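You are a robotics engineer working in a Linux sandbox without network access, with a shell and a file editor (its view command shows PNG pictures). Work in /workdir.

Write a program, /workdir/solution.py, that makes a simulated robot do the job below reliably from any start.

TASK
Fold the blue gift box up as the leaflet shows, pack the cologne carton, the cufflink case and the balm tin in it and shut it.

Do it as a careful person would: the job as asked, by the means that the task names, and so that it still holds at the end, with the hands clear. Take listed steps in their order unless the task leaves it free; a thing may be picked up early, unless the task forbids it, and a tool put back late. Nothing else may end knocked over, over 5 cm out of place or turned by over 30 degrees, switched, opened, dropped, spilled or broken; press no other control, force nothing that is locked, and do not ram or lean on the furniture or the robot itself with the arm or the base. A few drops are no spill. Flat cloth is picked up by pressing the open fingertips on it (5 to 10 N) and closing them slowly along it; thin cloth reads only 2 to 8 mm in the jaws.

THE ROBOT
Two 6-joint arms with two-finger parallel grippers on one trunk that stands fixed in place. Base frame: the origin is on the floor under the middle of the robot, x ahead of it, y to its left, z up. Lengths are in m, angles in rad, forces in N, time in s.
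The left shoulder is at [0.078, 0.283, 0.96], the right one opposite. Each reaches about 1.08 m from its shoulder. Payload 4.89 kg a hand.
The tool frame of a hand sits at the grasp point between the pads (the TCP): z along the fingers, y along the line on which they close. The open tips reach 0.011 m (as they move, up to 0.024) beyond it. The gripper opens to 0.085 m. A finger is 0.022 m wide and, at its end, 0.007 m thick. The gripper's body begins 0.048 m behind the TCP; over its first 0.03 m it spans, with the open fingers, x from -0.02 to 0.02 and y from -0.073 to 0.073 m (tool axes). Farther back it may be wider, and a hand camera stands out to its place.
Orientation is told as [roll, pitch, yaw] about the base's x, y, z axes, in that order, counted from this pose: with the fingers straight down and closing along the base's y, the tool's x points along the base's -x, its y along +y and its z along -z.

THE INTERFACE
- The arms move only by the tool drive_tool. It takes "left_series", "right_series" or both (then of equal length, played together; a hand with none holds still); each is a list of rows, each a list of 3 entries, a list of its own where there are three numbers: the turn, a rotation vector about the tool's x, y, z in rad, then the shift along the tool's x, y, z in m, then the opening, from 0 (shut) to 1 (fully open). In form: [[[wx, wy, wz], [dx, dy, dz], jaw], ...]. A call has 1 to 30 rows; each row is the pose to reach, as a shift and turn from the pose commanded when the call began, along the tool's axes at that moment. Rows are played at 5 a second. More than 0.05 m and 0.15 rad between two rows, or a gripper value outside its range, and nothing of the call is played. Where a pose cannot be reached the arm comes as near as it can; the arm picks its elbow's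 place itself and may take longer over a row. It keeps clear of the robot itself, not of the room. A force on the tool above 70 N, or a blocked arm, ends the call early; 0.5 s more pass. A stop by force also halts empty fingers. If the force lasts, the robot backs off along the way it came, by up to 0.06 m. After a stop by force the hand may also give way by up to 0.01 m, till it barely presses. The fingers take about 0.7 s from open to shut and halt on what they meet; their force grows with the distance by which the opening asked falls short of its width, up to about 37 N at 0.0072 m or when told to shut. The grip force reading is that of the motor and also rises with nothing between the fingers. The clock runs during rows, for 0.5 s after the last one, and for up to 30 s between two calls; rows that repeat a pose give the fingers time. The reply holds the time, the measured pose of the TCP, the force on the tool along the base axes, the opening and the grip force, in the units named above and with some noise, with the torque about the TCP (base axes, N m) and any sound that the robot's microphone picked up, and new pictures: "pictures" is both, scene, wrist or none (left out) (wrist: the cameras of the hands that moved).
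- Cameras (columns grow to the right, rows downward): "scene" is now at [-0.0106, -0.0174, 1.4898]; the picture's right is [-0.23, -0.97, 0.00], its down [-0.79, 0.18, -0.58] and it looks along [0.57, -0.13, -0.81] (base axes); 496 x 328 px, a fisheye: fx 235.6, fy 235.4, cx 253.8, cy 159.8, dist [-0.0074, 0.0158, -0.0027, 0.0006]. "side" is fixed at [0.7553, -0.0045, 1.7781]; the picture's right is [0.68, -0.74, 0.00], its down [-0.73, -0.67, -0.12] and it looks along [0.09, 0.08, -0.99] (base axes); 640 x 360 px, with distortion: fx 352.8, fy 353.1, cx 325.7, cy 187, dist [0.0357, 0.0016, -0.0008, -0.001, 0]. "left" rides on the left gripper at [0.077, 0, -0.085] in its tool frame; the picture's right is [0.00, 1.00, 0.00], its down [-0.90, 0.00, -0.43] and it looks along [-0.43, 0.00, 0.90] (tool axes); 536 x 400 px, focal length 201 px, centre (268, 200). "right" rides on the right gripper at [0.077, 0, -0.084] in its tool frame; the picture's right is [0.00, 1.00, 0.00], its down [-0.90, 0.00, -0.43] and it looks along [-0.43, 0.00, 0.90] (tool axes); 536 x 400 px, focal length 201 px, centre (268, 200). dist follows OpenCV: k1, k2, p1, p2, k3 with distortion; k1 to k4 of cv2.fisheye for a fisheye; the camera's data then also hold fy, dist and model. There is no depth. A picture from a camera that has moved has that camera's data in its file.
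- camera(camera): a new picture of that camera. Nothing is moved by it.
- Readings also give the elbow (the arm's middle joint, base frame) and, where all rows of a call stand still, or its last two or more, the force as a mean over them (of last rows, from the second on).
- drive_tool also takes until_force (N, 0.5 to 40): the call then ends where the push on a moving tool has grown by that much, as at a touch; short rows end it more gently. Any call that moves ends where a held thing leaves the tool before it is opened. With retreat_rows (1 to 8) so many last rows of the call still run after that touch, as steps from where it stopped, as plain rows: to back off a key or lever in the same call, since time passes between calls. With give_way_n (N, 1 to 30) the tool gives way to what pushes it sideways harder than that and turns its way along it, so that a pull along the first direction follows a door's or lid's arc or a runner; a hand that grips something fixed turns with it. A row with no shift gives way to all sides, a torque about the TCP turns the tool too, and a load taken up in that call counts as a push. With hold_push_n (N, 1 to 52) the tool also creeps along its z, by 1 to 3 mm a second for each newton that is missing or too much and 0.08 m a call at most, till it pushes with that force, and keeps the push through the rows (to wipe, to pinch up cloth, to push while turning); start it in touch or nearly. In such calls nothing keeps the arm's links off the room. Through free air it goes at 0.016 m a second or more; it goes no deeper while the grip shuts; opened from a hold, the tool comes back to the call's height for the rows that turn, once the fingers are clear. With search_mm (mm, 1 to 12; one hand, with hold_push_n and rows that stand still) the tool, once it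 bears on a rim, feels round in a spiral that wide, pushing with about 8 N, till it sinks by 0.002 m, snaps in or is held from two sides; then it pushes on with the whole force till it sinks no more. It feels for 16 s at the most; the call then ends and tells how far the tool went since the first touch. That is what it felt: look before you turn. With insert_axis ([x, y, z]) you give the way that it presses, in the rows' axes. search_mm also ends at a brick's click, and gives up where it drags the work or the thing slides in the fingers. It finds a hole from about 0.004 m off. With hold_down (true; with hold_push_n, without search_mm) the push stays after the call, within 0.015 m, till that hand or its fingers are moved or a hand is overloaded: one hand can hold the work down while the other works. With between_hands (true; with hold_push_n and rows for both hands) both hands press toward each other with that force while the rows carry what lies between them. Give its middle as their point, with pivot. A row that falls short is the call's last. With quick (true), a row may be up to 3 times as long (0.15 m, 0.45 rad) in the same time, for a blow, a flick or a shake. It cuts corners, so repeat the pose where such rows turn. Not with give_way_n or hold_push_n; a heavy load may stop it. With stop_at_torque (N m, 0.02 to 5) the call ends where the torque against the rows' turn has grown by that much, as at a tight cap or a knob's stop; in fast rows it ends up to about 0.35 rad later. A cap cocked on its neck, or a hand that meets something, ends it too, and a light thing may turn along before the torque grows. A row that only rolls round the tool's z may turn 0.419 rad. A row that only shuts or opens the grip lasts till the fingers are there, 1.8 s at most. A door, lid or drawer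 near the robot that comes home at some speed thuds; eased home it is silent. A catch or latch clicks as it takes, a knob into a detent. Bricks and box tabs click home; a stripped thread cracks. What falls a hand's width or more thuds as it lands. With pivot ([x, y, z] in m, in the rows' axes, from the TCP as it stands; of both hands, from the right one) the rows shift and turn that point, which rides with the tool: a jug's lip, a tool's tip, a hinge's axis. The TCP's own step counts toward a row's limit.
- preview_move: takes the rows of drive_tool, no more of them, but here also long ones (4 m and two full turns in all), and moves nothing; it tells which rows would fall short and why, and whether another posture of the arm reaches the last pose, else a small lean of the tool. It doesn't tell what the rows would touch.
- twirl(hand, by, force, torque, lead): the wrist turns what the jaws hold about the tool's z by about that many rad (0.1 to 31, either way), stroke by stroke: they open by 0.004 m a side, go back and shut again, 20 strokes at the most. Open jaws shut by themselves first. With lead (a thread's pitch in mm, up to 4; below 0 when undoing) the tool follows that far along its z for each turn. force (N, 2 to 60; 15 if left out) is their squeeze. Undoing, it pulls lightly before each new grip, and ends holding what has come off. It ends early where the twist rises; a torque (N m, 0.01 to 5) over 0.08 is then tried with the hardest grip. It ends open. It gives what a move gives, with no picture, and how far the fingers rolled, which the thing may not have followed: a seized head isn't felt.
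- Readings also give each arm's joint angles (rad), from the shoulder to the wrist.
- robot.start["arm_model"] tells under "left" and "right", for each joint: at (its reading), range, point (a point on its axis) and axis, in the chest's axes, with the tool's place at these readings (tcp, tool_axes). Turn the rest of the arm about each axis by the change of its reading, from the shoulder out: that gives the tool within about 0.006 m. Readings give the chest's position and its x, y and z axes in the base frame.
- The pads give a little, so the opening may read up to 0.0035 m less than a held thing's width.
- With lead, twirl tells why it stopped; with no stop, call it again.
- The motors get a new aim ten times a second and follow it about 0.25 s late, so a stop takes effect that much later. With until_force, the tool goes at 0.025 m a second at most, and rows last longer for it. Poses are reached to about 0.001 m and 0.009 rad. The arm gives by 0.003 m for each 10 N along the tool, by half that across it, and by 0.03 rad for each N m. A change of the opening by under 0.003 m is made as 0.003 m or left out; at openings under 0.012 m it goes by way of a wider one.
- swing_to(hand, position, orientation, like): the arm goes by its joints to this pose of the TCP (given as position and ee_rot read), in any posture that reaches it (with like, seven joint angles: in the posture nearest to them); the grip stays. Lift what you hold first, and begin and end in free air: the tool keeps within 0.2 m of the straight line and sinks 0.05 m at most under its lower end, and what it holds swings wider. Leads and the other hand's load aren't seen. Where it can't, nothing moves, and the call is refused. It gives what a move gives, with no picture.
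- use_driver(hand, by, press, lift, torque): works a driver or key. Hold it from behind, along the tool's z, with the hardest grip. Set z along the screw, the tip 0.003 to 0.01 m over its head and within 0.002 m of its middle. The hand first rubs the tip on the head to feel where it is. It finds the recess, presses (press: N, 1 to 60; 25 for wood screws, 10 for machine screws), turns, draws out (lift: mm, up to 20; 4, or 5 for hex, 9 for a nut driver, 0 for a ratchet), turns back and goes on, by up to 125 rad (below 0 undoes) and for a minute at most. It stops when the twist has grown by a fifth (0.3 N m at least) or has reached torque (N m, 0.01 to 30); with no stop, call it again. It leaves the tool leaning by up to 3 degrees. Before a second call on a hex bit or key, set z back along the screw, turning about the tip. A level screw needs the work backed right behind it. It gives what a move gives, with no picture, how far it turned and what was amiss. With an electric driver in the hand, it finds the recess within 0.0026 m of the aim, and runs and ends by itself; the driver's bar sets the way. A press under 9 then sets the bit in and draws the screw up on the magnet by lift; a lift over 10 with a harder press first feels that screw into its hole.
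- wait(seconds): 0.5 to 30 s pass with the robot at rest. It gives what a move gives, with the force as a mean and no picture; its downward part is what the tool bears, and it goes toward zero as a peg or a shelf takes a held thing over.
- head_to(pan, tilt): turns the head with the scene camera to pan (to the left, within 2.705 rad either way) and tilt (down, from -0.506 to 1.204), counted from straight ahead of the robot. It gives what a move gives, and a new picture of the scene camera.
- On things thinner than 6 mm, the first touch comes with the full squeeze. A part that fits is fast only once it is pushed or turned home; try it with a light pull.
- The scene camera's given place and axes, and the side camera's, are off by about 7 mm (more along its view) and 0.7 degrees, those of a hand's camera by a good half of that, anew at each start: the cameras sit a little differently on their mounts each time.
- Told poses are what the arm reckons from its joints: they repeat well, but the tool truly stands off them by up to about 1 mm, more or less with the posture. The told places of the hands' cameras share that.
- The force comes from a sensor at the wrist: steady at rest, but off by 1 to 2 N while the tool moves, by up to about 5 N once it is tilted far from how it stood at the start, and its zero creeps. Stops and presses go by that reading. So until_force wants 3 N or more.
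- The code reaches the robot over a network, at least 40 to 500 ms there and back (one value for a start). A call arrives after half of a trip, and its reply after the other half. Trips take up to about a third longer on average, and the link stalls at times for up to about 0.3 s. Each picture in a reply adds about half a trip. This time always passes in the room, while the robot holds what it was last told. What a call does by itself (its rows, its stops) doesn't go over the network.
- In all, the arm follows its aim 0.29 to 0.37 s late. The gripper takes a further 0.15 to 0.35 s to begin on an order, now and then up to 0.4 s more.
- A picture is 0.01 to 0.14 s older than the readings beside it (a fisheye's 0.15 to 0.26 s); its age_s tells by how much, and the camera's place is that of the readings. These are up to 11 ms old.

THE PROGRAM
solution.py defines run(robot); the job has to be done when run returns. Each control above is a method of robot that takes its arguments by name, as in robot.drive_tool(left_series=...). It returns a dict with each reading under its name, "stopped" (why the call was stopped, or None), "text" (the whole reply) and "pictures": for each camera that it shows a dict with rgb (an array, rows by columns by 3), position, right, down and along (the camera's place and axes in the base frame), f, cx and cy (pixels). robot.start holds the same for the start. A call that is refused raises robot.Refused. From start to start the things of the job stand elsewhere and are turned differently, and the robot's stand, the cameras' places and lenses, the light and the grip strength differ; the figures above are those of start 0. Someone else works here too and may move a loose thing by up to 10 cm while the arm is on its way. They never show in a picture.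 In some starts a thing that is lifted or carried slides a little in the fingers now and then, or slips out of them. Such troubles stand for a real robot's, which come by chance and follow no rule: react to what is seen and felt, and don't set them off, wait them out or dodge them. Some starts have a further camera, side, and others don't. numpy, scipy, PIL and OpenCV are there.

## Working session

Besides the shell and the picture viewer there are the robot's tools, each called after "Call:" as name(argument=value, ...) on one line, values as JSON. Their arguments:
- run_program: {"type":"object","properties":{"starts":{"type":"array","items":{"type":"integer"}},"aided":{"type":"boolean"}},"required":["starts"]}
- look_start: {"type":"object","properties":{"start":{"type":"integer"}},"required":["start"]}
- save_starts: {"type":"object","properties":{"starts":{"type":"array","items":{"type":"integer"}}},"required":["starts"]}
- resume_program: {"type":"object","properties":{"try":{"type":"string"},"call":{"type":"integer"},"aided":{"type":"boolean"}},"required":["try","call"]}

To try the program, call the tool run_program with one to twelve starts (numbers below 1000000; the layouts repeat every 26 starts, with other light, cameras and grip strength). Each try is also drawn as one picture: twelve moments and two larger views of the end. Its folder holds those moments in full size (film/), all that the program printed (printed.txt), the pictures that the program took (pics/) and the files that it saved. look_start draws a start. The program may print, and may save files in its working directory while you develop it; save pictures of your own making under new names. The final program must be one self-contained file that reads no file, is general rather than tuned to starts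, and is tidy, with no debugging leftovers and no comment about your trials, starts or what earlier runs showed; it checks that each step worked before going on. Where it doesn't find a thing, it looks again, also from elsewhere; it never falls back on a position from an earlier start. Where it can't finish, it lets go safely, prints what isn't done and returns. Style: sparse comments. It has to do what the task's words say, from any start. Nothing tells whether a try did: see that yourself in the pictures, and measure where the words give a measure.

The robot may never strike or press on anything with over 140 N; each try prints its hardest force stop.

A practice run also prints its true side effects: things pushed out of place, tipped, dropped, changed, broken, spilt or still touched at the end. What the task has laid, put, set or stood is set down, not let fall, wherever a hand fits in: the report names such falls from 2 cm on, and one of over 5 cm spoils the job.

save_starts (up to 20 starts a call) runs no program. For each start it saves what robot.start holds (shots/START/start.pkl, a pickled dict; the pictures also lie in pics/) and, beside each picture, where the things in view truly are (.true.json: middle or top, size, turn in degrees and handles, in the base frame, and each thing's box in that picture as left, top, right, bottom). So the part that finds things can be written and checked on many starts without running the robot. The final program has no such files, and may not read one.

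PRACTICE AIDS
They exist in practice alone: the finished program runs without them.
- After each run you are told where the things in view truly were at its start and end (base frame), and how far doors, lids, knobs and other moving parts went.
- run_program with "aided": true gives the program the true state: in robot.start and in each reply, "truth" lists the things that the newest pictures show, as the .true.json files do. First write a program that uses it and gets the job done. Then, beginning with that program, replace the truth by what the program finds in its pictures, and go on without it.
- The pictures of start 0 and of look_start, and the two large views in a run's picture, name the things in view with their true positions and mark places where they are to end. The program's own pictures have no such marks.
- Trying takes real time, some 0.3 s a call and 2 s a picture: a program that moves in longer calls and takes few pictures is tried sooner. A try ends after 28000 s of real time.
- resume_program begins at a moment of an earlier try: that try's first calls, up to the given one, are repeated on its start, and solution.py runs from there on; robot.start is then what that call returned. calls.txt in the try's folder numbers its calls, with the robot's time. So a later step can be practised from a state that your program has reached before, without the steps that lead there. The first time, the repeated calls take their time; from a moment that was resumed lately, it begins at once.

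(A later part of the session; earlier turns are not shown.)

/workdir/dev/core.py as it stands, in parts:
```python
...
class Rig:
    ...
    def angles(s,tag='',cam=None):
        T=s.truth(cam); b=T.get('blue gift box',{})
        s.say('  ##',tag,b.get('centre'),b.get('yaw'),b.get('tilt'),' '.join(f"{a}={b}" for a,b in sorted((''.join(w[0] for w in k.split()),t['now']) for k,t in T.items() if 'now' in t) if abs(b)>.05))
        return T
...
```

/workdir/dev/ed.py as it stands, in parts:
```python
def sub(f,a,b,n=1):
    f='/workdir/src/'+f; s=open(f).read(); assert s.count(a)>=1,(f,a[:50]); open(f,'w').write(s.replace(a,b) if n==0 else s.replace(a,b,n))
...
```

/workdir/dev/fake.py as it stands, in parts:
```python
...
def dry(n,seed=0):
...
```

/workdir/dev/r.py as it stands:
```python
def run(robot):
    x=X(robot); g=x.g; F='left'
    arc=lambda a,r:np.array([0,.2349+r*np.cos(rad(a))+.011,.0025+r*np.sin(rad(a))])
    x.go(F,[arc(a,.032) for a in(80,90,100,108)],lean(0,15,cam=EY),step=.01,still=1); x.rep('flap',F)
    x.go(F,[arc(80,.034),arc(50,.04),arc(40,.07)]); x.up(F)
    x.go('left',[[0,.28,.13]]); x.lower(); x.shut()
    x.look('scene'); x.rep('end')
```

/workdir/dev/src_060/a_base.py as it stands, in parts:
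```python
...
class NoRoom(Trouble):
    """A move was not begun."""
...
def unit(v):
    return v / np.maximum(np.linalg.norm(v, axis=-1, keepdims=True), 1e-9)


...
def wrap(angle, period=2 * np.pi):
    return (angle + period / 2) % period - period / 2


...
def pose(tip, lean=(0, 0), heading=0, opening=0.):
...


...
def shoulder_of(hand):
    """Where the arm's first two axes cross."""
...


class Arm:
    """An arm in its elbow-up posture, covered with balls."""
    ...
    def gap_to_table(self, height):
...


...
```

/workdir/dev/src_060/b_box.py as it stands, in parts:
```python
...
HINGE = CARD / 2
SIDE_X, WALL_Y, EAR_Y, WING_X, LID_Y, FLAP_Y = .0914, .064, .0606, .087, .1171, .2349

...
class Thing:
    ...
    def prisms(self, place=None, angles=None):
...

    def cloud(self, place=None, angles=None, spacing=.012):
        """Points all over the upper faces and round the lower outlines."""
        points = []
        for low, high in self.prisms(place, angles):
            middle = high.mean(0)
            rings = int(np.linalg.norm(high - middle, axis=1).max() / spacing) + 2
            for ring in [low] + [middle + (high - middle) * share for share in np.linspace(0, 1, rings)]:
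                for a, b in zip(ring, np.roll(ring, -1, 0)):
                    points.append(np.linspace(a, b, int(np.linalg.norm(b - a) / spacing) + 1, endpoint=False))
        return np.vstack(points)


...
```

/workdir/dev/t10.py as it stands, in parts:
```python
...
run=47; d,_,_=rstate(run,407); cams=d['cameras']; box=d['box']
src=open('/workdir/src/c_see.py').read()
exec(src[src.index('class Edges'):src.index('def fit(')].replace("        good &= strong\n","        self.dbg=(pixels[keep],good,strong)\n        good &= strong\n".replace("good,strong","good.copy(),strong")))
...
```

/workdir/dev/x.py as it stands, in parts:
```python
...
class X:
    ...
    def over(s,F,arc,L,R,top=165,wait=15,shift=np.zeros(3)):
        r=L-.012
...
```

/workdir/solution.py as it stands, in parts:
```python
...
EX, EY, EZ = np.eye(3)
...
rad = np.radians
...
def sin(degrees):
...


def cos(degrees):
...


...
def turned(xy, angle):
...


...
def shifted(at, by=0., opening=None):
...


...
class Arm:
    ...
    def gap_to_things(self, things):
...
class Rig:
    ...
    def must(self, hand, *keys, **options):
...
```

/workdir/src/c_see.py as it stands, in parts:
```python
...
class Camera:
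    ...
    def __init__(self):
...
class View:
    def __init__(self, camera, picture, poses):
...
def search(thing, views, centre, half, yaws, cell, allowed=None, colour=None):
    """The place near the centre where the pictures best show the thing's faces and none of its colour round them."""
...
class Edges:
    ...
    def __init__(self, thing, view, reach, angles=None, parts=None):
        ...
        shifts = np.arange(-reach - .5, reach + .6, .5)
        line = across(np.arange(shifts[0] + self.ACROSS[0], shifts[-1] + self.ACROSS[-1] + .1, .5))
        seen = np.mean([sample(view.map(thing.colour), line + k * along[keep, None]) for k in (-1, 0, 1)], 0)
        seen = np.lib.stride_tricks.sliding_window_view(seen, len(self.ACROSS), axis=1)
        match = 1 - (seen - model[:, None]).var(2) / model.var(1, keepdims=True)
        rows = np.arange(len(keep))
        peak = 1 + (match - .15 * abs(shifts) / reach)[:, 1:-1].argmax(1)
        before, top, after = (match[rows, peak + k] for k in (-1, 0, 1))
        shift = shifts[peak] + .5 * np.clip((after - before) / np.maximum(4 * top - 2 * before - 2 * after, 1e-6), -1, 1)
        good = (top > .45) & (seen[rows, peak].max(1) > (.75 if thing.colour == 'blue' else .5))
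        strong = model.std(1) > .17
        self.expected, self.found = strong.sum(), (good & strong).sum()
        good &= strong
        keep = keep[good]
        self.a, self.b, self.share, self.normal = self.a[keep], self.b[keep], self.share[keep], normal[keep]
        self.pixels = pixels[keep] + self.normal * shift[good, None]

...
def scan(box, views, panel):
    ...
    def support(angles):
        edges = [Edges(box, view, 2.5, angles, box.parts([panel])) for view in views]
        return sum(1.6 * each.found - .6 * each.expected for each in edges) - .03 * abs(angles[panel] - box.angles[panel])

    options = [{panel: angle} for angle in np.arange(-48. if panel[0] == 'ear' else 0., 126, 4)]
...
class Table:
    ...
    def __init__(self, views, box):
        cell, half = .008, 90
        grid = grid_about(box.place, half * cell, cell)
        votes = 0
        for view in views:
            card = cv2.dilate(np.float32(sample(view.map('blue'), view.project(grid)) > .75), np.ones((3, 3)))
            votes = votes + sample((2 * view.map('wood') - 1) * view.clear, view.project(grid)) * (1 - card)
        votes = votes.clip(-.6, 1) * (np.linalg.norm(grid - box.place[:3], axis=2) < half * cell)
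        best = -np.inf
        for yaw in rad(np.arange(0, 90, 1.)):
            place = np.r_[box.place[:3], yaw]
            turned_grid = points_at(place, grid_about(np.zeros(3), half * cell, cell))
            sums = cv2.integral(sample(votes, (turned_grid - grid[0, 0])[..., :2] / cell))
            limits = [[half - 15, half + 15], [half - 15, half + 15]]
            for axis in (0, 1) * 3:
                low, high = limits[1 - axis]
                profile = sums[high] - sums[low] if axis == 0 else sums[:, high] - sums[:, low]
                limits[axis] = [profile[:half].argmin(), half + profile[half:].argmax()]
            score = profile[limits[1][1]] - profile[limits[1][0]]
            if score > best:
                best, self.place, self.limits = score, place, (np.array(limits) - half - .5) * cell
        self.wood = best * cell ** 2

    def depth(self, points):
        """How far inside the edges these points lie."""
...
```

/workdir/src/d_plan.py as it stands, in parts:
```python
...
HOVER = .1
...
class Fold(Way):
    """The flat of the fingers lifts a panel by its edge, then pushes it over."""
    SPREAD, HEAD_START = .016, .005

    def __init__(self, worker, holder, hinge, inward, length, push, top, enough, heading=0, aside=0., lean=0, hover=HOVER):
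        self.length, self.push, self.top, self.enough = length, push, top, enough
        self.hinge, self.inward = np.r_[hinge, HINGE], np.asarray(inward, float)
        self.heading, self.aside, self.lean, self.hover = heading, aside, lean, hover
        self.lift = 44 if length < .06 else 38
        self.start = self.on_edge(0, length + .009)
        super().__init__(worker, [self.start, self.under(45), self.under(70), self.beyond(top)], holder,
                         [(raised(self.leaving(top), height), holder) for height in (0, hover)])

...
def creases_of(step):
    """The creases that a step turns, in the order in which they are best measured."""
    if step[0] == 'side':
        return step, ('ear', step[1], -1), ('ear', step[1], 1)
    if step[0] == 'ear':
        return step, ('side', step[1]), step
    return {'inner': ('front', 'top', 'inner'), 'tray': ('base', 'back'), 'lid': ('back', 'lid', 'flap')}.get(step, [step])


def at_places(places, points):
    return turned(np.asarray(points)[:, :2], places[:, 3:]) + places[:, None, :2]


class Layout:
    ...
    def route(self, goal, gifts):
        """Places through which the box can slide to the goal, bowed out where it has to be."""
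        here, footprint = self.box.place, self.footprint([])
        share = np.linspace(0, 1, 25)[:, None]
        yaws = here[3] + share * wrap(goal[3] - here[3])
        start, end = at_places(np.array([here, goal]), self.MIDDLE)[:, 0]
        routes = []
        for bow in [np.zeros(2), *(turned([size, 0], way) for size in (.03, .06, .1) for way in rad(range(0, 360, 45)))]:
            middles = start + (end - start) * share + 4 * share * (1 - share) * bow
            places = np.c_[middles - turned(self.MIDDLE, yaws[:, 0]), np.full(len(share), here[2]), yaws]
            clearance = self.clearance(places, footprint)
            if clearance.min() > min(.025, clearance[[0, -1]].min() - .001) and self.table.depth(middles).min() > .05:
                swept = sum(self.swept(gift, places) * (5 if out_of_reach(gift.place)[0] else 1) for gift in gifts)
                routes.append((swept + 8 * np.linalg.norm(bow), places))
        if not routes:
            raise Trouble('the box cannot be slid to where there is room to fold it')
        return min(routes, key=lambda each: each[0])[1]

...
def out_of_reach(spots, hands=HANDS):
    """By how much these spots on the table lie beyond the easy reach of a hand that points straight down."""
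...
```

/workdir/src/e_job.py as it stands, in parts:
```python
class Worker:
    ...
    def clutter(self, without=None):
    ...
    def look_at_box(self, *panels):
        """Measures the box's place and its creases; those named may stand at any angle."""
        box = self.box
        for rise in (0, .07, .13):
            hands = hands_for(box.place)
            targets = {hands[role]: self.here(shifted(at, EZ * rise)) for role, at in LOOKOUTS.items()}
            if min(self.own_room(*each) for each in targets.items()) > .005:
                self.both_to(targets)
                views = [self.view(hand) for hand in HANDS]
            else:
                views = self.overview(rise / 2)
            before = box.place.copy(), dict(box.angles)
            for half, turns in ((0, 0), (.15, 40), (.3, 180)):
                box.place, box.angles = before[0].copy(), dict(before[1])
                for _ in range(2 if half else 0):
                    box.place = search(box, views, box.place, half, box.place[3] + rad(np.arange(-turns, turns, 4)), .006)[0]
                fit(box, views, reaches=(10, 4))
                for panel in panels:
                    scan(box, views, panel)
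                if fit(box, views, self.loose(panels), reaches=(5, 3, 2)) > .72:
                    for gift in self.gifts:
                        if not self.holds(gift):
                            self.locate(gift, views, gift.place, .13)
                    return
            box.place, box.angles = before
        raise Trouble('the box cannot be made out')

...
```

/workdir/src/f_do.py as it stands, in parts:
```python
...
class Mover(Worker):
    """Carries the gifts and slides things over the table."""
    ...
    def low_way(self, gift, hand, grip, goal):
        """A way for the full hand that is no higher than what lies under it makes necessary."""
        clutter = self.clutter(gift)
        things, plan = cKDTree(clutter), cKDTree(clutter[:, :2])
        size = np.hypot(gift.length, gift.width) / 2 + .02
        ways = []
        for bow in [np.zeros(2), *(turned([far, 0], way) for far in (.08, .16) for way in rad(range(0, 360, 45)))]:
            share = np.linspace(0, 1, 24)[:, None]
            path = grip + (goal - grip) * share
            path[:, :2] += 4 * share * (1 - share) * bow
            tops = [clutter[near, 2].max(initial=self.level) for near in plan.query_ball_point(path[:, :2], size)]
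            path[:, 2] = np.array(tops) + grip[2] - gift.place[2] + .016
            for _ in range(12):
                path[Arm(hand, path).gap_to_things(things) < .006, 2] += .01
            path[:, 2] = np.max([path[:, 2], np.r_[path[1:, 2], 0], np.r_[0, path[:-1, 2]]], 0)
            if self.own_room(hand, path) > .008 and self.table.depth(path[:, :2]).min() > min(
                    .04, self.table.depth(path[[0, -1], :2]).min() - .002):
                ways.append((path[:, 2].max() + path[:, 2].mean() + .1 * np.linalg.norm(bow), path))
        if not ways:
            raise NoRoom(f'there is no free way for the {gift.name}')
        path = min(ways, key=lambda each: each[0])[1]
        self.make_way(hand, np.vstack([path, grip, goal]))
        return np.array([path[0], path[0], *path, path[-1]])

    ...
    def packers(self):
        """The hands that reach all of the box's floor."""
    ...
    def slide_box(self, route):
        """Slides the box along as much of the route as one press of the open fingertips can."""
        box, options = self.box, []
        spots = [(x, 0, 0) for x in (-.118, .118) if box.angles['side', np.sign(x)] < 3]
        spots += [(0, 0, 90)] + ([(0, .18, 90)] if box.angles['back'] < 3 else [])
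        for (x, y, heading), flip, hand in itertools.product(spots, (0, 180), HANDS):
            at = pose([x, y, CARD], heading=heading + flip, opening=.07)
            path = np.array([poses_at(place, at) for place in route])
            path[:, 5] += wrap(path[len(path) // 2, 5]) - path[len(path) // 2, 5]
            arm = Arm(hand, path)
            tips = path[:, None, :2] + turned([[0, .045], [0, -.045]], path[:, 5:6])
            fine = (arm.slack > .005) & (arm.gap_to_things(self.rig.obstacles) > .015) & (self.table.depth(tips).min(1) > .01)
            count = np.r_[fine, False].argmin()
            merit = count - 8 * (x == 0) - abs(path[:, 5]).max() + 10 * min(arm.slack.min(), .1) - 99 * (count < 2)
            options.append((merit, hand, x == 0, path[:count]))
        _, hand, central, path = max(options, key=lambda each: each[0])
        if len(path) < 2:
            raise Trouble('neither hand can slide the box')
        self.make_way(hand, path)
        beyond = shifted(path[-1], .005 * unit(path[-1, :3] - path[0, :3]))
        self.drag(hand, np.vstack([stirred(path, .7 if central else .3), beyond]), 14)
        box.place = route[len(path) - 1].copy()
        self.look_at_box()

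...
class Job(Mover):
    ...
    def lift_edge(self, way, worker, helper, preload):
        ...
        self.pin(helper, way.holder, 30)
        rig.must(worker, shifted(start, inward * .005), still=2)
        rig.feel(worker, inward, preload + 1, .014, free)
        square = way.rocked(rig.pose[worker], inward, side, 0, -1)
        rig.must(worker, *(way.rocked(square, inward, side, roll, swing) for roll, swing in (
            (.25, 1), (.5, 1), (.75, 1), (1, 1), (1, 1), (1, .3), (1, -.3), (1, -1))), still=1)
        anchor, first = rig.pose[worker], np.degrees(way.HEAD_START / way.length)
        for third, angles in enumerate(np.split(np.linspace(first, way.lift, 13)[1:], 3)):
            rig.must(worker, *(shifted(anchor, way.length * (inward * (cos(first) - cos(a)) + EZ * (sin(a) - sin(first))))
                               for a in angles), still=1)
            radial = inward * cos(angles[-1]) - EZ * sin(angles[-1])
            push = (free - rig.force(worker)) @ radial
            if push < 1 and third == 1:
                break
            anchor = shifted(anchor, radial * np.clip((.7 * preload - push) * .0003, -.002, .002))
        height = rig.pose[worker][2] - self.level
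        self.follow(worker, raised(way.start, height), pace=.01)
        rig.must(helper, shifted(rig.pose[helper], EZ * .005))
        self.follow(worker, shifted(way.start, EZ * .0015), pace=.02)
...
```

```bash
cd /workdir && python3 - <<'E'
exec(open('dev/ed.py').read())
sub('b_box.py',"SIDE_X, WALL_Y, EAR_Y, WING_X, LID_Y, FLAP_Y = .0914, .064, .0606, .087, .1171, .2349","SIDE_X, WALL_Y, EAR_Y, WING_X, FLAP_Y = .0914, .064, .0606, .087, .2349")
sub('b_box.py',"def cloud(self, place=None, angles=None, spacing=.012):","def cloud(self, place=None, spacing=.012):")
sub('b_box.py',"for low, high in self.prisms(place, angles):","for low, high in self.prisms(place):")
sub('c_see.py',"        self.wood = best * cell ** 2\n","")
sub('c_see.py',"""        shift = shifts[peak] + .5 * np.clip((after - before) / np.maximum(4 * top - 2 * before - 2 * after, 1e-6), -1, 1)
""","""        shift = shifts[peak] + .5 * np.clip((after - before) / np.maximum(4 * top - 2 * (before + after), 1e-6), -1, 1)
""")
sub('c_see.py',"""        return sum(1.6 * each.found - .6 * each.expected for each in edges) - .03 * abs(angles[panel] - box.angles[panel])
""","""        change = abs(angles[panel] - box.angles[panel])
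        return sum(1.6 * each.found - .6 * each.expected for each in edges) - .03 * change
""")
sub('d_plan.py',"""    def __init__(self, worker, holder, hinge, inward, length, push, top, enough, heading=0, aside=0., lean=0, hover=HOVER):
""","""    def __init__(self, worker, holder, hinge, inward, length, push, top, enough,
                 heading=0, aside=0., lean=0, hover=HOVER):
""")
sub('d_plan.py','''    """The flat of the fingers lifts a panel by its edge, then pushes it over."""
''','''    """The flat of the fingers lifts a panel by its edge and folds it to the top angle; it must stay at enough."""
''')
sub('d_plan.py',"""    return {'inner': ('front', 'top', 'inner'), 'tray': ('base', 'back'), 'lid': ('back', 'lid', 'flap')}.get(step, [step])
""","""    several = {'inner': ('front', 'top', 'inner'), 'tray': ('base', 'back'), 'lid': ('back', 'lid', 'flap')}
    return several.get(step, [step])
""")
sub('d_plan.py',"""        for bow in [np.zeros(2), *(turned([size, 0], way) for size in (.03, .06, .1) for way in rad(range(0, 360, 45)))]:
""","""        for bow in bows(.03, .06, .1):
""")
sub('d_plan.py',"""def at_places(places, points):""","""def bows(*sizes):
    return [np.zeros(2), *(turned([size, 0], way) for size in sizes for way in rad(range(0, 360, 45)))]


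def at_places(places, points):""")
sub('f_do.py',"for bow in [np.zeros(2), *(turned([far, 0], way) for far in (.08, .16) for way in rad(range(0, 360, 45)))]:","for bow in bows(.08, .16):")
sub('e_job.py',"""                    box.place = search(box, views, box.place, half, box.place[3] + rad(np.arange(-turns, turns, 4)), .006)[0]
""","""                    yaws = box.place[3] + rad(np.arange(-turns, turns, 4))
                    box.place = search(box, views, box.place, half, yaws, .006)[0]
""")
sub('f_do.py',"""            fine = (arm.slack > .005) & (arm.gap_to_things(self.rig.obstacles) > .015) & (self.table.depth(tips).min(1) > .01)
""","""            on_table = self.table.depth(tips).min(1) > .01
            fine = on_table & (arm.slack > .005) & (arm.gap_to_things(self.rig.obstacles) > .015)
""")
sub('f_do.py',"""            rig.must(worker, *(shifted(anchor, way.length * (inward * (cos(first) - cos(a)) + EZ * (sin(a) - sin(first))))
                               for a in angles), still=1)
""","""            arc = [way.length * (inward * (cos(first) - cos(a)) + EZ * (sin(a) - sin(first))) for a in angles]
            rig.must(worker, *(shifted(anchor, step) for step in arc), still=1)
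""")
E
src/fin; awk 'length>120{print FILENAME": "FNR": "length": "$0}' solution.py; dev/dry 26 | cut -c1-200 | grep -v " ok [^!R]*SHUT" ; echo done
```

```text
0 ok carry-or35 carry-ul slide carry-or35 carry-al35 LOCK TRAY carry-or carry-al carry-ul SHUT | 1095s 333c 59p leaf31 arm2 sl3 cpu20
1 ok slide carry-ol20 carry-al35 LOCK TRAY carry-ol carry-al carry-ul SHUT | 1026s 310c 53p leaf48 arm2 sl14 cpu14
2 TROUBLE the balm tin cannot be moved @['pack_all', 'pack', 'bring_nearer', 'park', 'drag_gift'] carry-ul slide drag-o drag-a LOCK TRAY carry-ol drag-a RETRY drag-a RETRY drag-a RETRY drag-a | 905s 2
3 ok slide LOCK TRAY carry-or carry-al carry-ul SHUT | 957s 287c 47p leaf48 arm2 sl32 cpu14
4 ok carry-ul slide drag-o drag-o carry-ar45 LOCK TRAY carry-ol20 carry-ol carry-ar carry-ul SHUT | 1100s 329c 58p leaf31 arm2 sl9 cpu18
5 ok slide drag-o LOCK TRAY carry-ol carry-ar carry-ul SHUT | 984s 293c 49p leaf33 arm2 sl11 cpu14
6 ok carry-ul slide drag-o drag-a LOCK TRAY carry-or carry-al carry-ul SHUT | 1044s 312c 54p leaf37 arm2 sl10 cpu18
7 ok slide LOCK TRAY carry-ol carry-al carry-ul SHUT | 983s 291c 47p leaf36 arm2 sl13 cpu14
8 ok carry-ul slide carry-ol20 LOCK TRAY carry-ol carry-al carry-ul SHUT | 1029s 310c 53p leaf41 arm2 sl12 cpu16
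9 ok slide carry-ar20 drag-o LOCK TRAY carry-ol carry-al carry-ul SHUT | 1041s 308c 52p leaf30 arm2 sl9 cpu15
10 ok slide carry-ol45 LOCK TRAY carry-or carry-al carry-ul SHUT | 1023s 302c 50p leaf13 arm2 sl4 cpu16
11 ok carry-ul slide LOCK TRAY carry-or carry-ar carry-ul SHUT | 993s 298c 50p leaf48 arm2 sl23 cpu16
12 ok slide carry-ar20 drag-o carry-ol35 LOCK TRAY carry-ol carry-al carry-ul SHUT | 1067s 320c 55p leaf36 arm2 sl3 cpu16
13 ok slide LOCK TRAY carry-ol carry-ar carry-ul SHUT | 985s 292c 47p leaf42 arm2 sl24 cpu13
14 ok carry-ul slide carry-ol20 carry-al35 LOCK TRAY carry-ol carry-al carry-ul SHUT | 1048s 320c 56p leaf48 arm2 sl7 cpu17
15 ok slide LOCK TRAY carry-ol carry-ar carry-ul SHUT | 970s 288c 47p leaf28 arm2 sl19 cpu13
16 ok carry-ul slide carry-ar35 drag-o LOCK TRAY carry-ol carry-al carry-ul SHUT | 1031s 311c 55p leaf36 arm2 sl11 cpu17
17 ok carry-ar20 LOCK TRAY carry-ol20 carry-ol carry-ar carry-ul SHUT | 1005s 301c 50p leaf48 arm2 sl14 cpu10
18 ok carry-ul slide carry-al20 LOCK TRAY carry-ol20 carry-ol carry-al carry-ul SHUT | 1057s 318c 55p leaf48 arm2 sl16 cpu16
19 ok carry-ur20 slide carry-ur20 drag-o drag-a !creep-2 !drag-2 carry-ar20 LOCK TRAY carry-ol carry-al carry-ul SHUT | 1134s 339c 60p leaf20 arm2 sl-2 cpu20
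20 ok carry-ul slide carry-al35 drag-o LOCK TRAY carry-ol carry-al carry-ul SHUT | 1068s 320c 55p leaf48 arm2 sl4 cpu19
21 ok slide carry-or20 carry-ar35 LOCK TRAY carry-or carry-al carry-ur SHUT | 1022s 308c 53p leaf30 arm2 sl21 cpu14
22 ok slide LOCK TRAY carry-or carry-ar carry-ul carry-ur SHUT | 985s 295c 49p leaf48 arm2 sl7 cpu17
23 ok LOCK TRAY carry-or20 carry-or carry-al carry-ul SHUT | 962s 290c 47p leaf48 arm2 sl15 cpu9
24 ok slide LOCK TRAY carry-ol carry-ar carry-ul SHUT | 957s 287c 47p leaf48 arm2 sl7 cpu14
25 ok carry-ul slide carry-or45 LOCK TRAY carry-or carry-ar20 carry-ar carry-ul SHUT | 1072s 321c 55p leaf31 arm2 sl14 cpu19
done
```

```bash
cd /workdir && dev/dry 52 | cut -c1-230 | grep -E "TROUBLE|RETRY|!|Error"; echo done; grep -c " ok " /tmp/f1 /tmp/f2
```

```text
done
/tmp/f1:13
/tmp/f2:13
```

```bash
cd /workdir && cat > /tmp/d9.py <<'E'
exec(open('/workdir/dev/fake.py').read().rsplit('if __name__',1)[0])
g0=Mover.drag_gift
def dg(s,g,spots):
    p=g.place.copy()
    try: g0(s,g,spots); r='ok'
    except NoRoom: r='NO'
    print(g.name,r,p[:2]*1e3,'->',g.place[:2]*1e3,len(spots),'oor',[out_of_reach(p,[h])[0]*1e3 for h in HANDS],s.packers(),'box',s.box.place*[1e3,1e3,1e3,57.3],'depth',s.table.depth(p[:2])*1e3)
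    if r=='NO':
        for h in HANDS:
            toward=unit(shoulder_of(h)[:2]-g.place[:2]); things=cKDTree(s.clutter(g))
            for lean,nearer in ((45,0),(55,0),(57,.4),(57,.72),(65,.72),(72,.72)):
                tip=np.r_[toward*(nearer*.0245-.007*cos(lean)),g.height+.007*sin(lean)]
                o=[]
                for side in (1,-1):
                    at=pose(g.place[:3]+tip,toward*lean,np.degrees(wrap(np.arctan2(toward[1],toward[0])+side*np.pi/2))); a=Arm(h,at)
                    o.append(np.r_[a.slack,a.gap_to_things(s.rig.obstacles),a.gap_to_things(things),a.gap_to_table(s.level)]*1e3)
                print('   ',h,lean,nearer,*o)
        raise NoRoom('x') if s.box.angles['inner']<45 else SystemExit
Mover.drag_gift=dg
dry(2,1)
E
python3 /tmp/d9.py
```

```text
cologne carton ok [1035.  -75.] -> [900. 255.] 226 oor [np.float64(192.28939895850138), np.float64(132.66376525294487)] ['left', 'right'] box [692.5  -8.2 740.   -8.4] depth 61.412120847573306
balm tin NO [1143.4  114.9] -> [1143.4  114.9] 509 oor [np.float64(224.53616768903728), np.float64(307.7206877255253)] ['left', 'right'] box [692.5  -8.2 740.   -8.4] depth 253.17025399194404
    left 45 0 [-56.2  48.   48.   30.6] [-56.2  48.   48.   30.6]
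    left 55 0 [-43.9  48.   29.5  18.2] [-43.9  48.   29.5  18.2]
    left 57 0.4 [-33.   48.   18.7  15.7] [-33.   48.   18.7  15.7]
    left 57 0.72 [-25.2  48.   18.7  15.7] [-25.2  48.   18.7  15.7]
    left 65 0.72 [-25.5  48.  -21.8 -19.1] [-25.5  48.  -21.8 -19.1]
    left 72 0.72 [-31.9  37.  -30.6 -54.8] [-31.9  37.  -30.6 -54.8]
    right 45 0 [-139.4   48.    48.    30.6] [-139.4   48.    48.    30.6]
    right 55 0 [-126.7   48.    40.3   18.2] [-126.7   48.    40.3   18.2]
    right 57 0.4 [-115.7   48.    27.1   15.7] [-115.7   48.    27.1   15.7]
    right 57 0.72 [-107.9   48.    24.1   15.7] [-107.9   48.    24.1   15.7]
    right 65 0.72 [-107.6   48.   -10.3  -19.1] [-107.6   48.   -10.3  -19.1]
    right 72 0.72 [-113.3   48.   -12.9  -54.8] [-113.3   48.   -12.9  -54.8]
balm tin NO [1143.4  114.9] -> [1143.4  114.9] 765 oor [np.float64(224.53616768903728), np.float64(307.7206877255253)] ['left', 'right'] box [692.5  -8.2 740.   -8.4] depth 253.17025399194404
    left 45 0 [-56.2  48.   29.9  30.6] [-56.2  48.   29.9  30.6]
    left 55 0 [-43.9  48.   34.7  18.2] [-43.9  48.   34.7  18.2]
    left 57 0.4 [-33.   48.   32.4  15.7] [-33.   48.   32.4  15.7]
    left 57 0.72 [-25.2  48.   27.   15.7] [-25.2  48.   27.   15.7]
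    left 65 0.72 [-25.5  48.   37.5 -19.1] [-25.5  48.   37.5 -19.1]
    left 72 0.72 [-31.9  37.   25.7 -54.8] [-31.9  37.   25.7 -54.8]
    right 45 0 [-139.4   48.    48.    30.6] [-139.4   48.    48.    30.6]
    right 55 0 [-126.7   48.    48.    18.2] [-126.7   48.    48.    18.2]
    right 57 0.4 [-115.7   48.    46.    15.7] [-115.7   48.    46.    15.7]
    right 57 0.72 [-107.9   48.    39.5   15.7] [-107.9   48.    39.5   15.7]
    right 65 0.72 [-107.6   48.    36.7  -19.1] [-107.6   48.    36.7  -19.1]
    right 72 0.72 [-113.3   48.    37.1  -54.8] [-113.3   48.    37.1  -54.8]
```

```bash
cd /workdir && src/fin && grep -c "truth\|pickle\|open(" solution.py; rm -rf dev/src_061 && cp -r src dev/src_061 && rm -f dev/src_061/r.py; md5sum solution.py
```

```text
0
93c6ae9d05655948adbea1b0350f4ff6  solution.py
```

Call:
run_program(starts=[106,107,108,109,110,111,112,113,115,116,117,123], aided=false)

```text
start 106: the program ran to its end; ended at 1334 s after 504 calls; force stops 0; side effects: none; picture: runs/061_start106/film.png
truly, at the start (base frame, m): blue gift box middle [0.792, -0.008, 0.741], turned -4.0 degrees; cologne carton middle [1.035, -0.075, 0.751], turned 159.0 degrees; blue gift box inside top [0.792, -0.007, 0.743], turned -4.0 degrees; cufflink case middle [0.601, 0.131, 0.751], turned 122.0 degrees; balm tin middle [1.078, 0.152, 0.75], turned 167.0 degrees; blue gift box left lid wing middle [0.7, 0.179, 0.741], turned to 0.0 degrees (shut 90.0, open 0.0); blue gift box left back ear middle [0.682, 0.091, 0.741], turned to 0.0 degrees (shut 90.0, open 0.0); blue gift box lid flap middle [0.812, 0.248, 0.741], turned to -0.0 degrees (shut 90.0, open 0.0); blue gift box lid middle [0.806, 0.167, 0.741], turned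 to -0.0 degrees (shut 90.0, open 0.0); blue gift box back wall middle [0.799, 0.082, 0.741], turned to -0.0 degrees (shut 90.0, open 0.0); gift box leaflet middle [0.766, 0.524, 0.873], turned 8.0 degrees; blue gift box left side middle [0.674, 0.001, 0.741], turned to -0.0 degrees (shut 90.0, open 0.0); blue gift box left front ear middle [0.668, -0.089, 0.741], turned to -0.0 degrees (shut 90.0, open 0.0); blue gift box right lid wing middle [0.912, 0.162, 0.741], turned to 0.0 degrees (shut 90.0, open 0.0); blue gift box right back ear middle [0.917, 0.072, 0.741], turned to 0.0 degrees (shut 90.0, open 0.0); blue gift box inner wall middle [0.781, -0.158, 0.741], turned to -0.0 degrees (shut 90.0, open 0.0)
truly, at the end (base frame, m): blue gift box middle [0.712, -0.027, 0.741], turned -9.0 degrees; cologne carton middle [0.71, -0.026, 0.754], turned 81.0 degrees; blue gift box inside top [0.712, -0.025, 0.743], turned -9.0 degrees; cufflink case middle [0.758, -0.031, 0.754], turned 81.0 degrees; balm tin middle [0.664, -0.017, 0.753], turned 108.0 degrees; blue gift box wall top middle [0.703, -0.087, 0.795], turned to 89.0 degrees (shut 90.0, open 0.0); blue gift box right front ear middle [0.764, -0.097, 0.768], turned to 89.6 degrees (shut 90.0, open 0.0); blue gift box front wall middle [0.702, -0.091, 0.768], turned to 89.5 degrees (shut 90.0, open 0.0); blue gift box inner wall middle [0.703, -0.084, 0.769], turned to 90.3 degrees (shut 90.0, open 0.0); blue gift box lid flap middle [0.704, -0.079, 0.766], turned to 84.8 degrees (shut 90.0, open 0.0); blue gift box lid middle [0.713, -0.02, 0.791], turned to 95.0 degrees (shut 90.0, open 0.0); blue gift box back wall middle [0.721, 0.037, 0.768], turned to 88.0 degrees (shut 90.0, open 0.0); blue gift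 box right back ear middle [0.782, 0.023, 0.768], turned to 91.7 degrees (shut 90.0, open 0.0); blue gift box left front ear middle [0.642, -0.078, 0.768], turned to 89.6 degrees (shut 90.0, open 0.0); blue gift box right lid wing middle [0.796, -0.035, 0.772], turned to 96.3 degrees (shut 90.0, open 0.0); blue gift box right side middle [0.802, -0.041, 0.768], turned to 90.5 degrees (shut 90.0, open 0.0)
truly, parts that move: blue gift box left lid wing turns from 90 (shut) to 0 (open) degrees: 0 at the start, 0 to 160 on the way, 95.8 at the end; blue gift box left back ear turns from 90 (shut) to 0 (open) degrees: 0 at the start, -38.8 to 164 on the way, 91.9 at the end; blue gift box lid flap turns from 90 (shut) to 0 (open) degrees: -0 at the start, -0 to 112.7 on the way, 84.8 at the end; blue gift box lid turns from 90 (shut) to 0 (open) degrees: -0 at the start, -0 to 95 on the way, 95 at the end; blue gift box back wall turns from 90 (shut) to 0 (open) degrees: -0 at the start, -0.4 to 90.6 on the way, 88 at the end; blue gift box left side turns from 90 (shut) to 0 (open) degrees: -0 at the start, -0 to 149.3 on the way, 91 at the end; blue gift box left front ear turns from 90 (shut) to 0 (open) degrees: -0 at the start, -38.9 to 162.1 on the way, 89.6 at the end; blue gift box right lid wing turns from 90 (shut) to 0 (open) degrees: 0 at the start, 0 to 160.7 on the way, 96.3 at the end
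The box is folded, packed and shut.

start 107: the program ran to its end; ended at 1097 s after 448 calls; force stops 0; side effects: none; picture: runs/061_start107/film.png
truly, at the start (base frame, m): blue gift box middle [0.581, 0.059, 0.741], turned -16.0 degrees; cologne carton middle [0.805, -0.049, 0.751], turned 16.0 degrees; blue gift box inside top [0.581, 0.061, 0.743], turned -16.0 degrees; cufflink case middle [0.358, 0.043, 0.751], turned 29.0 degrees; balm tin middle [0.7, -0.177, 0.75], turned -55.0 degrees; blue gift box inner wall middle [0.539, -0.085, 0.741], turned to -0.0 degrees (shut 90.0, open 0.0); blue gift box wall top middle [0.547, -0.056, 0.741], turned to -0.0 degrees (shut 90.0, open 0.0); blue gift box right front ear middle [0.669, -0.06, 0.741], turned to -0.0 degrees (shut 90.0, open 0.0); blue gift box front wall middle [0.555, -0.028, 0.741], turned to -0.0 degrees (shut 90.0, open 0.0); gift box leaflet middle [0.887, 0.317, 0.873], turned -33.0 degrees; blue gift box lid flap middle [0.652, 0.306, 0.741], turned to -0.0 degrees (shut 90.0, open 0.0); blue gift box right side middle [0.694, 0.027, 0.741], turned to -0.0 degrees (shut 90.0, open 0.0); blue gift box lid middle [0.63, 0.229, 0.741], turned to -0.0 degrees (shut 90.0, open 0.0); blue gift box left front ear middle [0.442, 0.006, 0.741], turned to -0.0 degrees (shut 90.0, open 0.0); blue gift box right lid wing middle [0.733, 0.202, 0.741], turned to 0.0 degrees (shut 90.0, open 0.0); blue gift box left lid wing middle [0.528, 0.261, 0.741], turned to 0.0 degrees (shut 90.0, open 0.0)
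truly, at the end (base frame, m): blue gift box middle [0.582, 0.018, 0.741], turned -9.0 degrees; cologne carton middle [0.583, 0.021, 0.754], turned 81.0 degrees; blue gift box inside top [0.582, 0.019, 0.743], turned -9.0 degrees; cufflink case middle [0.631, 0.014, 0.754], turned -9.0 degrees; balm tin middle [0.535, 0.029, 0.753], turned -68.0 degrees; blue gift box wall top middle [0.573, -0.043, 0.795], turned to 88.6 degrees (shut 90.0, open 0.0); blue gift box right front ear middle [0.634, -0.052, 0.768], turned to 89.6 degrees (shut 90.0, open 0.0); blue gift box front wall middle [0.572, -0.046, 0.768], turned to 89.5 degrees (shut 90.0, open 0.0); blue gift box inner wall middle [0.573, -0.039, 0.769], turned to 90.6 degrees (shut 90.0, open 0.0); blue gift box lid flap middle [0.574, -0.034, 0.766], turned to 85.1 degrees (shut 90.0, open 0.0); blue gift box lid middle [0.583, 0.024, 0.791], turned to 94.8 degrees (shut 90.0, open 0.0); blue gift box back wall middle [0.592, 0.082, 0.768], turned to 88.2 degrees (shut 90.0, open 0.0); blue gift box right back ear middle [0.652, 0.067, 0.768], turned to 93.7 degrees (shut 90.0, open 0.0); blue gift box left front ear middle [0.512, -0.033, 0.767], turned to 89.6 degrees (shut 90.0, open 0.0); blue gift box right lid wing middle [0.667, 0.01, 0.772], turned to 96.2 degrees (shut 90.0, open 0.0); blue gift box right side middle [0.672, 0.004, 0.768], turned to 90.5 degrees (shut 90.0, open 0.0)
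truly, parts that move: blue gift box inner wall turns from 90 (shut) to 0 (open) degrees: -0 at the start, -0.2 to 109.4 on the way, 90.6 at the end; blue gift box wall top turns from 90 (shut) to 0 (open) degrees: -0 at the start, -0.5 to 98 on the way, 88.6 at the end; blue gift box right front ear turns from 90 (shut) to 0 (open) degrees: -0 at the start, -45.5 to 157.3 on the way, 89.6 at the end; blue gift box front wall turns from 90 (shut) to 0 (open) degrees: -0 at the start, -0 to 90.6 on the way, 89.5 at the end; blue gift box lid flap turns from 90 (shut) to 0 (open) degrees: -0 at the start, -0 to 110.3 on the way, 85.1 at the end; blue gift box right side turns from 90 (shut) to 0 (open) degrees: -0 at the start, -0 to 151 on the way, 90.5 at the end; blue gift box lid turns from 90 (shut) to 0 (open) degrees: -0 at the start, -0 to 94.8 on the way, 94.8 at the end; blue gift box left front ear turns from 90 (shut) to 0 (open) degrees: -0 at the start, -47.5 to 159.9 on the way, 89.6 at the end
The box is folded, packed and shut.

start 108: the program ran to its end; ended at 1513 s after 544 calls; force stops 0; side effects: none; picture: runs/061_start108/film.png
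truly, at the start (base frame, m): blue gift box middle [0.765, 0.006, 0.741], turned -149.0 degrees; cologne carton middle [1.005, 0.074, 0.751], turned -26.0 degrees; blue gift box inside top [0.766, 0.004, 0.743], turned -149.0 degrees; cufflink case middle [0.59, -0.146, 0.751], turned 113.0 degrees; balm tin middle [1.042, -0.036, 0.75], turned 156.0 degrees; blue gift box inner wall middle [0.689, 0.135, 0.741], turned to -0.0 degrees (shut 90.0, open 0.0); blue gift box right front ear middle [0.617, 0.023, 0.741], turned to -0.0 degrees (shut 90.0, open 0.0); blue gift box wall top middle [0.703, 0.11, 0.741], turned to -0.0 degrees (shut 90.0, open 0.0); blue gift box front wall middle [0.719, 0.084, 0.741], turned to -0.0 degrees (shut 90.0, open 0.0); blue gift box right lid wing middle [0.764, -0.203, 0.741], turned to 0.0 degrees (shut 90.0, open 0.0); blue gift box right back ear middle [0.709, -0.132, 0.741], turned to 0.0 degrees (shut 90.0, open 0.0); blue gift box right side middle [0.663, -0.054, 0.741], turned to -0.0 degrees (shut 90.0, open 0.0); blue gift box left front ear middle [0.821, 0.143, 0.741], turned to -0.0 degrees (shut 90.0, open 0.0); gift box leaflet middle [0.863, 0.374, 0.873], turned 5.0 degrees; blue gift box lid middle [0.854, -0.146, 0.741], turned to 0.0 degrees (shut 90.0, open 0.0); blue gift box back wall middle [0.811, -0.072, 0.741], turned to -0.0 degrees (shut 90.0, open 0.0)
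truly, at the end (base frame, m): blue gift box middle [0.687, -0.017, 0.741], turned -160.0 degrees; cologne carton middle [0.688, -0.018, 0.754], turned -70.0 degrees; blue gift box inside top [0.687, -0.019, 0.743], turned -160.0 degrees; cufflink case middle [0.642, -0.038, 0.754], turned 110.0 degrees; balm tin middle [0.733, -0.003, 0.753], turned -156.0 degrees; blue gift box wall top middle [0.666, 0.04, 0.794], turned to 91.9 degrees (shut 90.0, open 0.0); blue gift box right front ear middle [0.608, 0.019, 0.768], turned to 89.6 degrees (shut 90.0, open 0.0); blue gift box front wall middle [0.665, 0.044, 0.768], turned to 89.5 degrees (shut 90.0, open 0.0); blue gift box inner wall middle [0.667, 0.037, 0.768], turned to 87.3 degrees (shut 90.0, open 0.0); blue gift box lid flap middle [0.669, 0.033, 0.767], turned to 85.1 degrees (shut 90.0, open 0.0); blue gift box lid middle [0.689, -0.023, 0.792], turned to 94.7 degrees (shut 90.0, open 0.0); blue gift box back wall middle [0.709, -0.078, 0.768], turned to 88.1 degrees (shut 90.0, open 0.0); blue gift box right back ear middle [0.649, -0.093, 0.768], turned to 93.4 degrees (shut 90.0, open 0.0); blue gift box left front ear middle [0.724, 0.061, 0.768], turned to 89.6 degrees (shut 90.0, open 0.0); blue gift box right lid wing middle [0.608, -0.05, 0.772], turned to 94.9 degrees (shut 90.0, open 0.0); blue gift box right side middle [0.601, -0.048, 0.768], turned to 91.0 degrees (shut 90.0, open 0.0)
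truly, parts that move: blue gift box inner wall turns from 90 (shut) to 0 (open) degrees: -0 at the start, -0.1 to 109.8 on the way, 87.3 at the end; blue gift box right front ear turns from 90 (shut) to 0 (open) degrees: -0 at the start, -37 to 161.9 on the way, 89.6 at the end; blue gift box wall top turns from 90 (shut) to 0 (open) degrees: -0 at the start, -0.4 to 98.2 on the way, 91.9 at the end; blue gift box front wall turns from 90 (shut) to 0 (open) degrees: -0 at the start, -0 to 90.7 on the way, 89.5 at the end; blue gift box right lid wing turns from 90 (shut) to 0 (open) degrees: 0 at the start, 0 to 158.3 on the way, 94.9 at the end; blue gift box right back ear turns from 90 (shut) to 0 (open) degrees: 0 at the start, -36.9 to 165 on the way, 93.4 at the end; blue gift box right side turns from 90 (shut) to 0 (open) degrees: -0 at the start, -0 to 148.8 on the way, 91 at the end; blue gift box left front ear turns from 90 (shut) to 0 (open) degrees: -0 at the start, -43.3 to 155.8 on the way, 89.6 at the end
The box is folded, packed and shut.

start 109: the program ran to its end; ended at 1206 s after 462 calls; force stops 0; side effects: none; picture: runs/061_start109/film.png
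truly, at the start (base frame, m): blue gift box middle [0.58, 0.067, 0.741], turned -6.0 degrees; cologne carton middle [0.882, 0.109, 0.751], turned 85.0 degrees; blue gift box inside top [0.58, 0.068, 0.743], turned -6.0 degrees; cufflink case middle [0.39, 0.048, 0.751], turned -173.0 degrees; balm tin middle [0.824, -0.122, 0.75], turned 165.0 degrees; blue gift box lid flap middle [0.607, 0.322, 0.741], turned to -0.0 degrees (shut 90.0, open 0.0); blue gift box lid middle [0.599, 0.242, 0.741], turned to -0.0 degrees (shut 90.0, open 0.0); blue gift box right lid wing middle [0.705, 0.233, 0.741], turned to 0.0 degrees (shut 90.0, open 0.0); blue gift box left lid wing middle [0.493, 0.256, 0.741], turned to 0.0 degrees (shut 90.0, open 0.0); blue gift box back wall middle [0.59, 0.157, 0.741], turned to -0.0 degrees (shut 90.0, open 0.0); blue gift box right back ear middle [0.707, 0.143, 0.741], turned to 0.0 degrees (shut 90.0, open 0.0); blue gift box left back ear middle [0.472, 0.169, 0.741], turned to 0.0 degrees (shut 90.0, open 0.0); blue gift box inner wall middle [0.564, -0.083, 0.741], turned to -0.0 degrees (shut 90.0, open 0.0); gift box leaflet middle [0.497, 0.549, 0.873], turned -1.0 degrees; blue gift box wall top middle [0.567, -0.053, 0.741], turned to -0.0 degrees (shut 90.0, open 0.0); blue gift box front wall middle [0.57, -0.024, 0.741], turned to -0.0 degrees (shut 90.0, open 0.0)
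truly, at the end (base frame, m): blue gift box middle [0.59, 0.067, 0.741], turned -6.0 degrees; cologne carton middle [0.591, 0.071, 0.754], turned 85.0 degrees; blue gift box inside top [0.59, 0.069, 0.743], turned -6.0 degrees; cufflink case middle [0.639, 0.066, 0.754], turned 174.0 degrees; balm tin middle [0.541, 0.075, 0.753], turned 160.0 degrees; blue gift box wall top middle [0.584, 0.006, 0.794], turned to 91.9 degrees (shut 90.0, open 0.0); blue gift box right front ear middle [0.646, 0.0, 0.768], turned to 89.6 degrees (shut 90.0, open 0.0); blue gift box front wall middle [0.584, 0.003, 0.768], turned to 89.5 degrees (shut 90.0, open 0.0); blue gift box inner wall middle [0.584, 0.01, 0.768], turned to 87.3 degrees (shut 90.0, open 0.0); blue gift box lid flap middle [0.585, 0.014, 0.766], turned to 84.8 degrees (shut 90.0, open 0.0); blue gift box lid middle [0.591, 0.074, 0.791], turned to 94.9 degrees (shut 90.0, open 0.0); blue gift box right back ear middle [0.658, 0.12, 0.768], turned to 91.9 degrees (shut 90.0, open 0.0); blue gift box back wall middle [0.597, 0.132, 0.768], turned to 88.0 degrees (shut 90.0, open 0.0); blue gift box left front ear middle [0.523, 0.013, 0.767], turned to 89.6 degrees (shut 90.0, open 0.0); blue gift box right lid wing middle [0.675, 0.063, 0.772], turned to 96.2 degrees (shut 90.0, open 0.0); blue gift box right side middle [0.681, 0.058, 0.768], turned to 90.5 degrees (shut 90.0, open 0.0)
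truly, parts that move: blue gift box lid flap turns from 90 (shut) to 0 (open) degrees: -0 at the start, -0 to 108.1 on the way, 84.8 at the end; blue gift box lid turns from 90 (shut) to 0 (open) degrees: -0 at the start, -0 to 94.9 on the way, 94.9 at the end; blue gift box right lid wing turns from 90 (shut) to 0 (open) degrees: 0 at the start, 0 to 160.5 on the way, 96.2 at the end; blue gift box left lid wing turns from 90 (shut) to 0 (open) degrees: 0 at the start, 0 to 156.5 on the way, 93.8 at the end; blue gift box back wall turns from 90 (shut) to 0 (open) degrees: -0 at the start, -0.3 to 90.7 on the way, 88 at the end; blue gift box right back ear turns from 90 (shut) to 0 (open) degrees: 0 at the start, -39.5 to 164.3 on the way, 91.9 at the end; blue gift box left back ear turns from 90 (shut) to 0 (open) degrees: 0 at the start, -51 to 163.3 on the way, 92.2 at the end; blue gift box inner wall turns from 90 (shut) to 0 (open) degrees: -0 at the start, -0.2 to 108.9 on the way, 87.3 at the end
The box is folded, packed and shut.

start 110: the program ran to its end; ended at 1396 s after 510 calls; force stops 0; side effects: none; picture: runs/061_start110/film.png
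truly, at the start (base frame, m): blue gift box middle [0.788, 0.021, 0.741], turned 30.0 degrees; cologne carton middle [1.011, -0.073, 0.751], turned 142.0 degrees; blue gift box inside top [0.787, 0.022, 0.743], turned 30.0 degrees; cufflink case middle [0.59, -0.119, 0.751], turned -69.0 degrees; balm tin middle [1.043, 0.104, 0.75], turned -18.0 degrees; blue gift box lid flap middle [0.66, 0.243, 0.741], turned to -0.0 degrees (shut 90.0, open 0.0); blue gift box lid middle [0.7, 0.173, 0.741], turned to -0.0 degrees (shut 90.0, open 0.0); blue gift box left lid wing middle [0.606, 0.123, 0.741], turned to 0.0 degrees (shut 90.0, open 0.0); gift box leaflet middle [0.781, 0.473, 0.873], turned 0.0 degrees; blue gift box right lid wing middle [0.791, 0.229, 0.741], turned to 0.0 degrees (shut 90.0, open 0.0); blue gift box back wall middle [0.743, 0.099, 0.741], turned to -0.0 degrees (shut 90.0, open 0.0); blue gift box left front ear middle [0.731, -0.116, 0.741], turned to -0.0 degrees (shut 90.0, open 0.0); blue gift box left back ear middle [0.641, 0.04, 0.741], turned to 0.0 degrees (shut 90.0, open 0.0); blue gift box right back ear middle [0.845, 0.158, 0.741], turned to 0.0 degrees (shut 90.0, open 0.0); blue gift box left side middle [0.686, -0.038, 0.741], turned to -0.0 degrees (shut 90.0, open 0.0); blue gift box inner wall middle [0.863, -0.109, 0.741], turned to -0.0 degrees (shut 90.0, open 0.0)
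truly, at the end (base frame, m): blue gift box middle [0.677, -0.043, 0.741], turned 27.0 degrees; cologne carton middle [0.676, -0.041, 0.754], turned 117.0 degrees; blue gift box inside top [0.676, -0.042, 0.743], turned 27.0 degrees; cufflink case middle [0.718, -0.018, 0.754], turned -63.0 degrees; balm tin middle [0.633, -0.062, 0.753], turned 0.0 degrees; blue gift box wall top middle [0.704, -0.098, 0.795], turned to 90.1 degrees (shut 90.0, open 0.0); blue gift box right front ear middle [0.759, -0.07, 0.768], turned to 89.6 degrees (shut 90.0, open 0.0); blue gift box front wall middle [0.705, -0.101, 0.768], turned to 89.5 degrees (shut 90.0, open 0.0); blue gift box inner wall middle [0.702, -0.094, 0.768], turned to 89.1 degrees (shut 90.0, open 0.0); blue gift box lid flap middle [0.7, -0.09, 0.766], turned to 84.6 degrees (shut 90.0, open 0.0); blue gift box lid middle [0.673, -0.037, 0.791], turned to 95.1 degrees (shut 90.0, open 0.0); blue gift box right back ear middle [0.705, 0.039, 0.768], turned to 90.3 degrees (shut 90.0, open 0.0); blue gift box back wall middle [0.647, 0.015, 0.768], turned to 87.9 degrees (shut 90.0, open 0.0); blue gift box left front ear middle [0.648, -0.125, 0.768], turned to 89.6 degrees (shut 90.0, open 0.0); blue gift box right lid wing middle [0.75, -0.001, 0.772], turned to 96.5 degrees (shut 90.0, open 0.0); blue gift box right side middle [0.758, -0.002, 0.768], turned to 90.2 degrees (shut 90.0, open 0.0)
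truly, parts that move: blue gift box lid flap turns from 90 (shut) to 0 (open) degrees: -0 at the start, -0 to 110.2 on the way, 84.6 at the end; blue gift box lid turns from 90 (shut) to 0 (open) degrees: -0 at the start, -0 to 95.1 on the way, 95.1 at the end; blue gift box left lid wing turns from 90 (shut) to 0 (open) degrees: 0 at the start, 0 to 158.7 on the way, 95.1 at the end; blue gift box right lid wing turns from 90 (shut) to 0 (open) degrees: 0 at the start, 0 to 161 on the way, 96.5 at the end; blue gift box back wall turns from 90 (shut) to 0 (open) degrees: -0 at the start, -0.7 to 90.6 on the way, 87.9 at the end; blue gift box left front ear turns from 90 (shut) to 0 (open) degrees: -0 at the start, -50.6 to 156.5 on the way, 89.6 at the end; blue gift box left back ear turns from 90 (shut) to 0 (open) degrees: 0 at the start, -50.6 to 162.6 on the way, 90.6 at the end; blue gift box right back ear turns from 90 (shut) to 0 (open) degrees: 0 at the start, -33.4 to 162.9 on the way, 90.3 at the end
The box is folded, packed and shut.

start 111: the program ran to its end; ended at 1223 s after 448 calls; force stops 0; side effects: none; picture: runs/061_start111/film.png
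truly, at the start (base frame, m): blue gift box middle [0.59, 0.036, 0.741], turned -38.0 degrees; cologne carton middle [0.806, -0.108, 0.751], turned 142.0 degrees; blue gift box inside top [0.591, 0.037, 0.743], turned -38.0 degrees; cufflink case middle [0.373, 0.124, 0.751], turned 40.0 degrees; balm tin middle [0.669, -0.184, 0.75], turned 22.0 degrees; blue gift box left lid wing middle [0.617, 0.243, 0.741], turned to 0.0 degrees (shut 90.0, open 0.0); blue gift box left back ear middle [0.552, 0.18, 0.741], turned to 0.0 degrees (shut 90.0, open 0.0); blue gift box lid middle [0.699, 0.175, 0.741], turned to -0.0 degrees (shut 90.0, open 0.0); blue gift box lid flap middle [0.749, 0.238, 0.741], turned to -0.0 degrees (shut 90.0, open 0.0); blue gift box back wall middle [0.646, 0.107, 0.741], turned to -0.0 degrees (shut 90.0, open 0.0); blue gift box left side middle [0.497, 0.109, 0.741], turned to -0.0 degrees (shut 90.0, open 0.0); blue gift box right lid wing middle [0.784, 0.111, 0.741], turned to 0.0 degrees (shut 90.0, open 0.0); blue gift box right front ear middle [0.627, -0.108, 0.741], turned to -0.0 degrees (shut 90.0, open 0.0); blue gift box inner wall middle [0.497, -0.082, 0.741], turned to -0.0 degrees (shut 90.0, open 0.0); blue gift box wall top middle [0.515, -0.059, 0.741], turned to -0.0 degrees (shut 90.0, open 0.0); blue gift box right back ear middle [0.738, 0.034, 0.741], turned to 0.0 degrees (shut 90.0, open 0.0)
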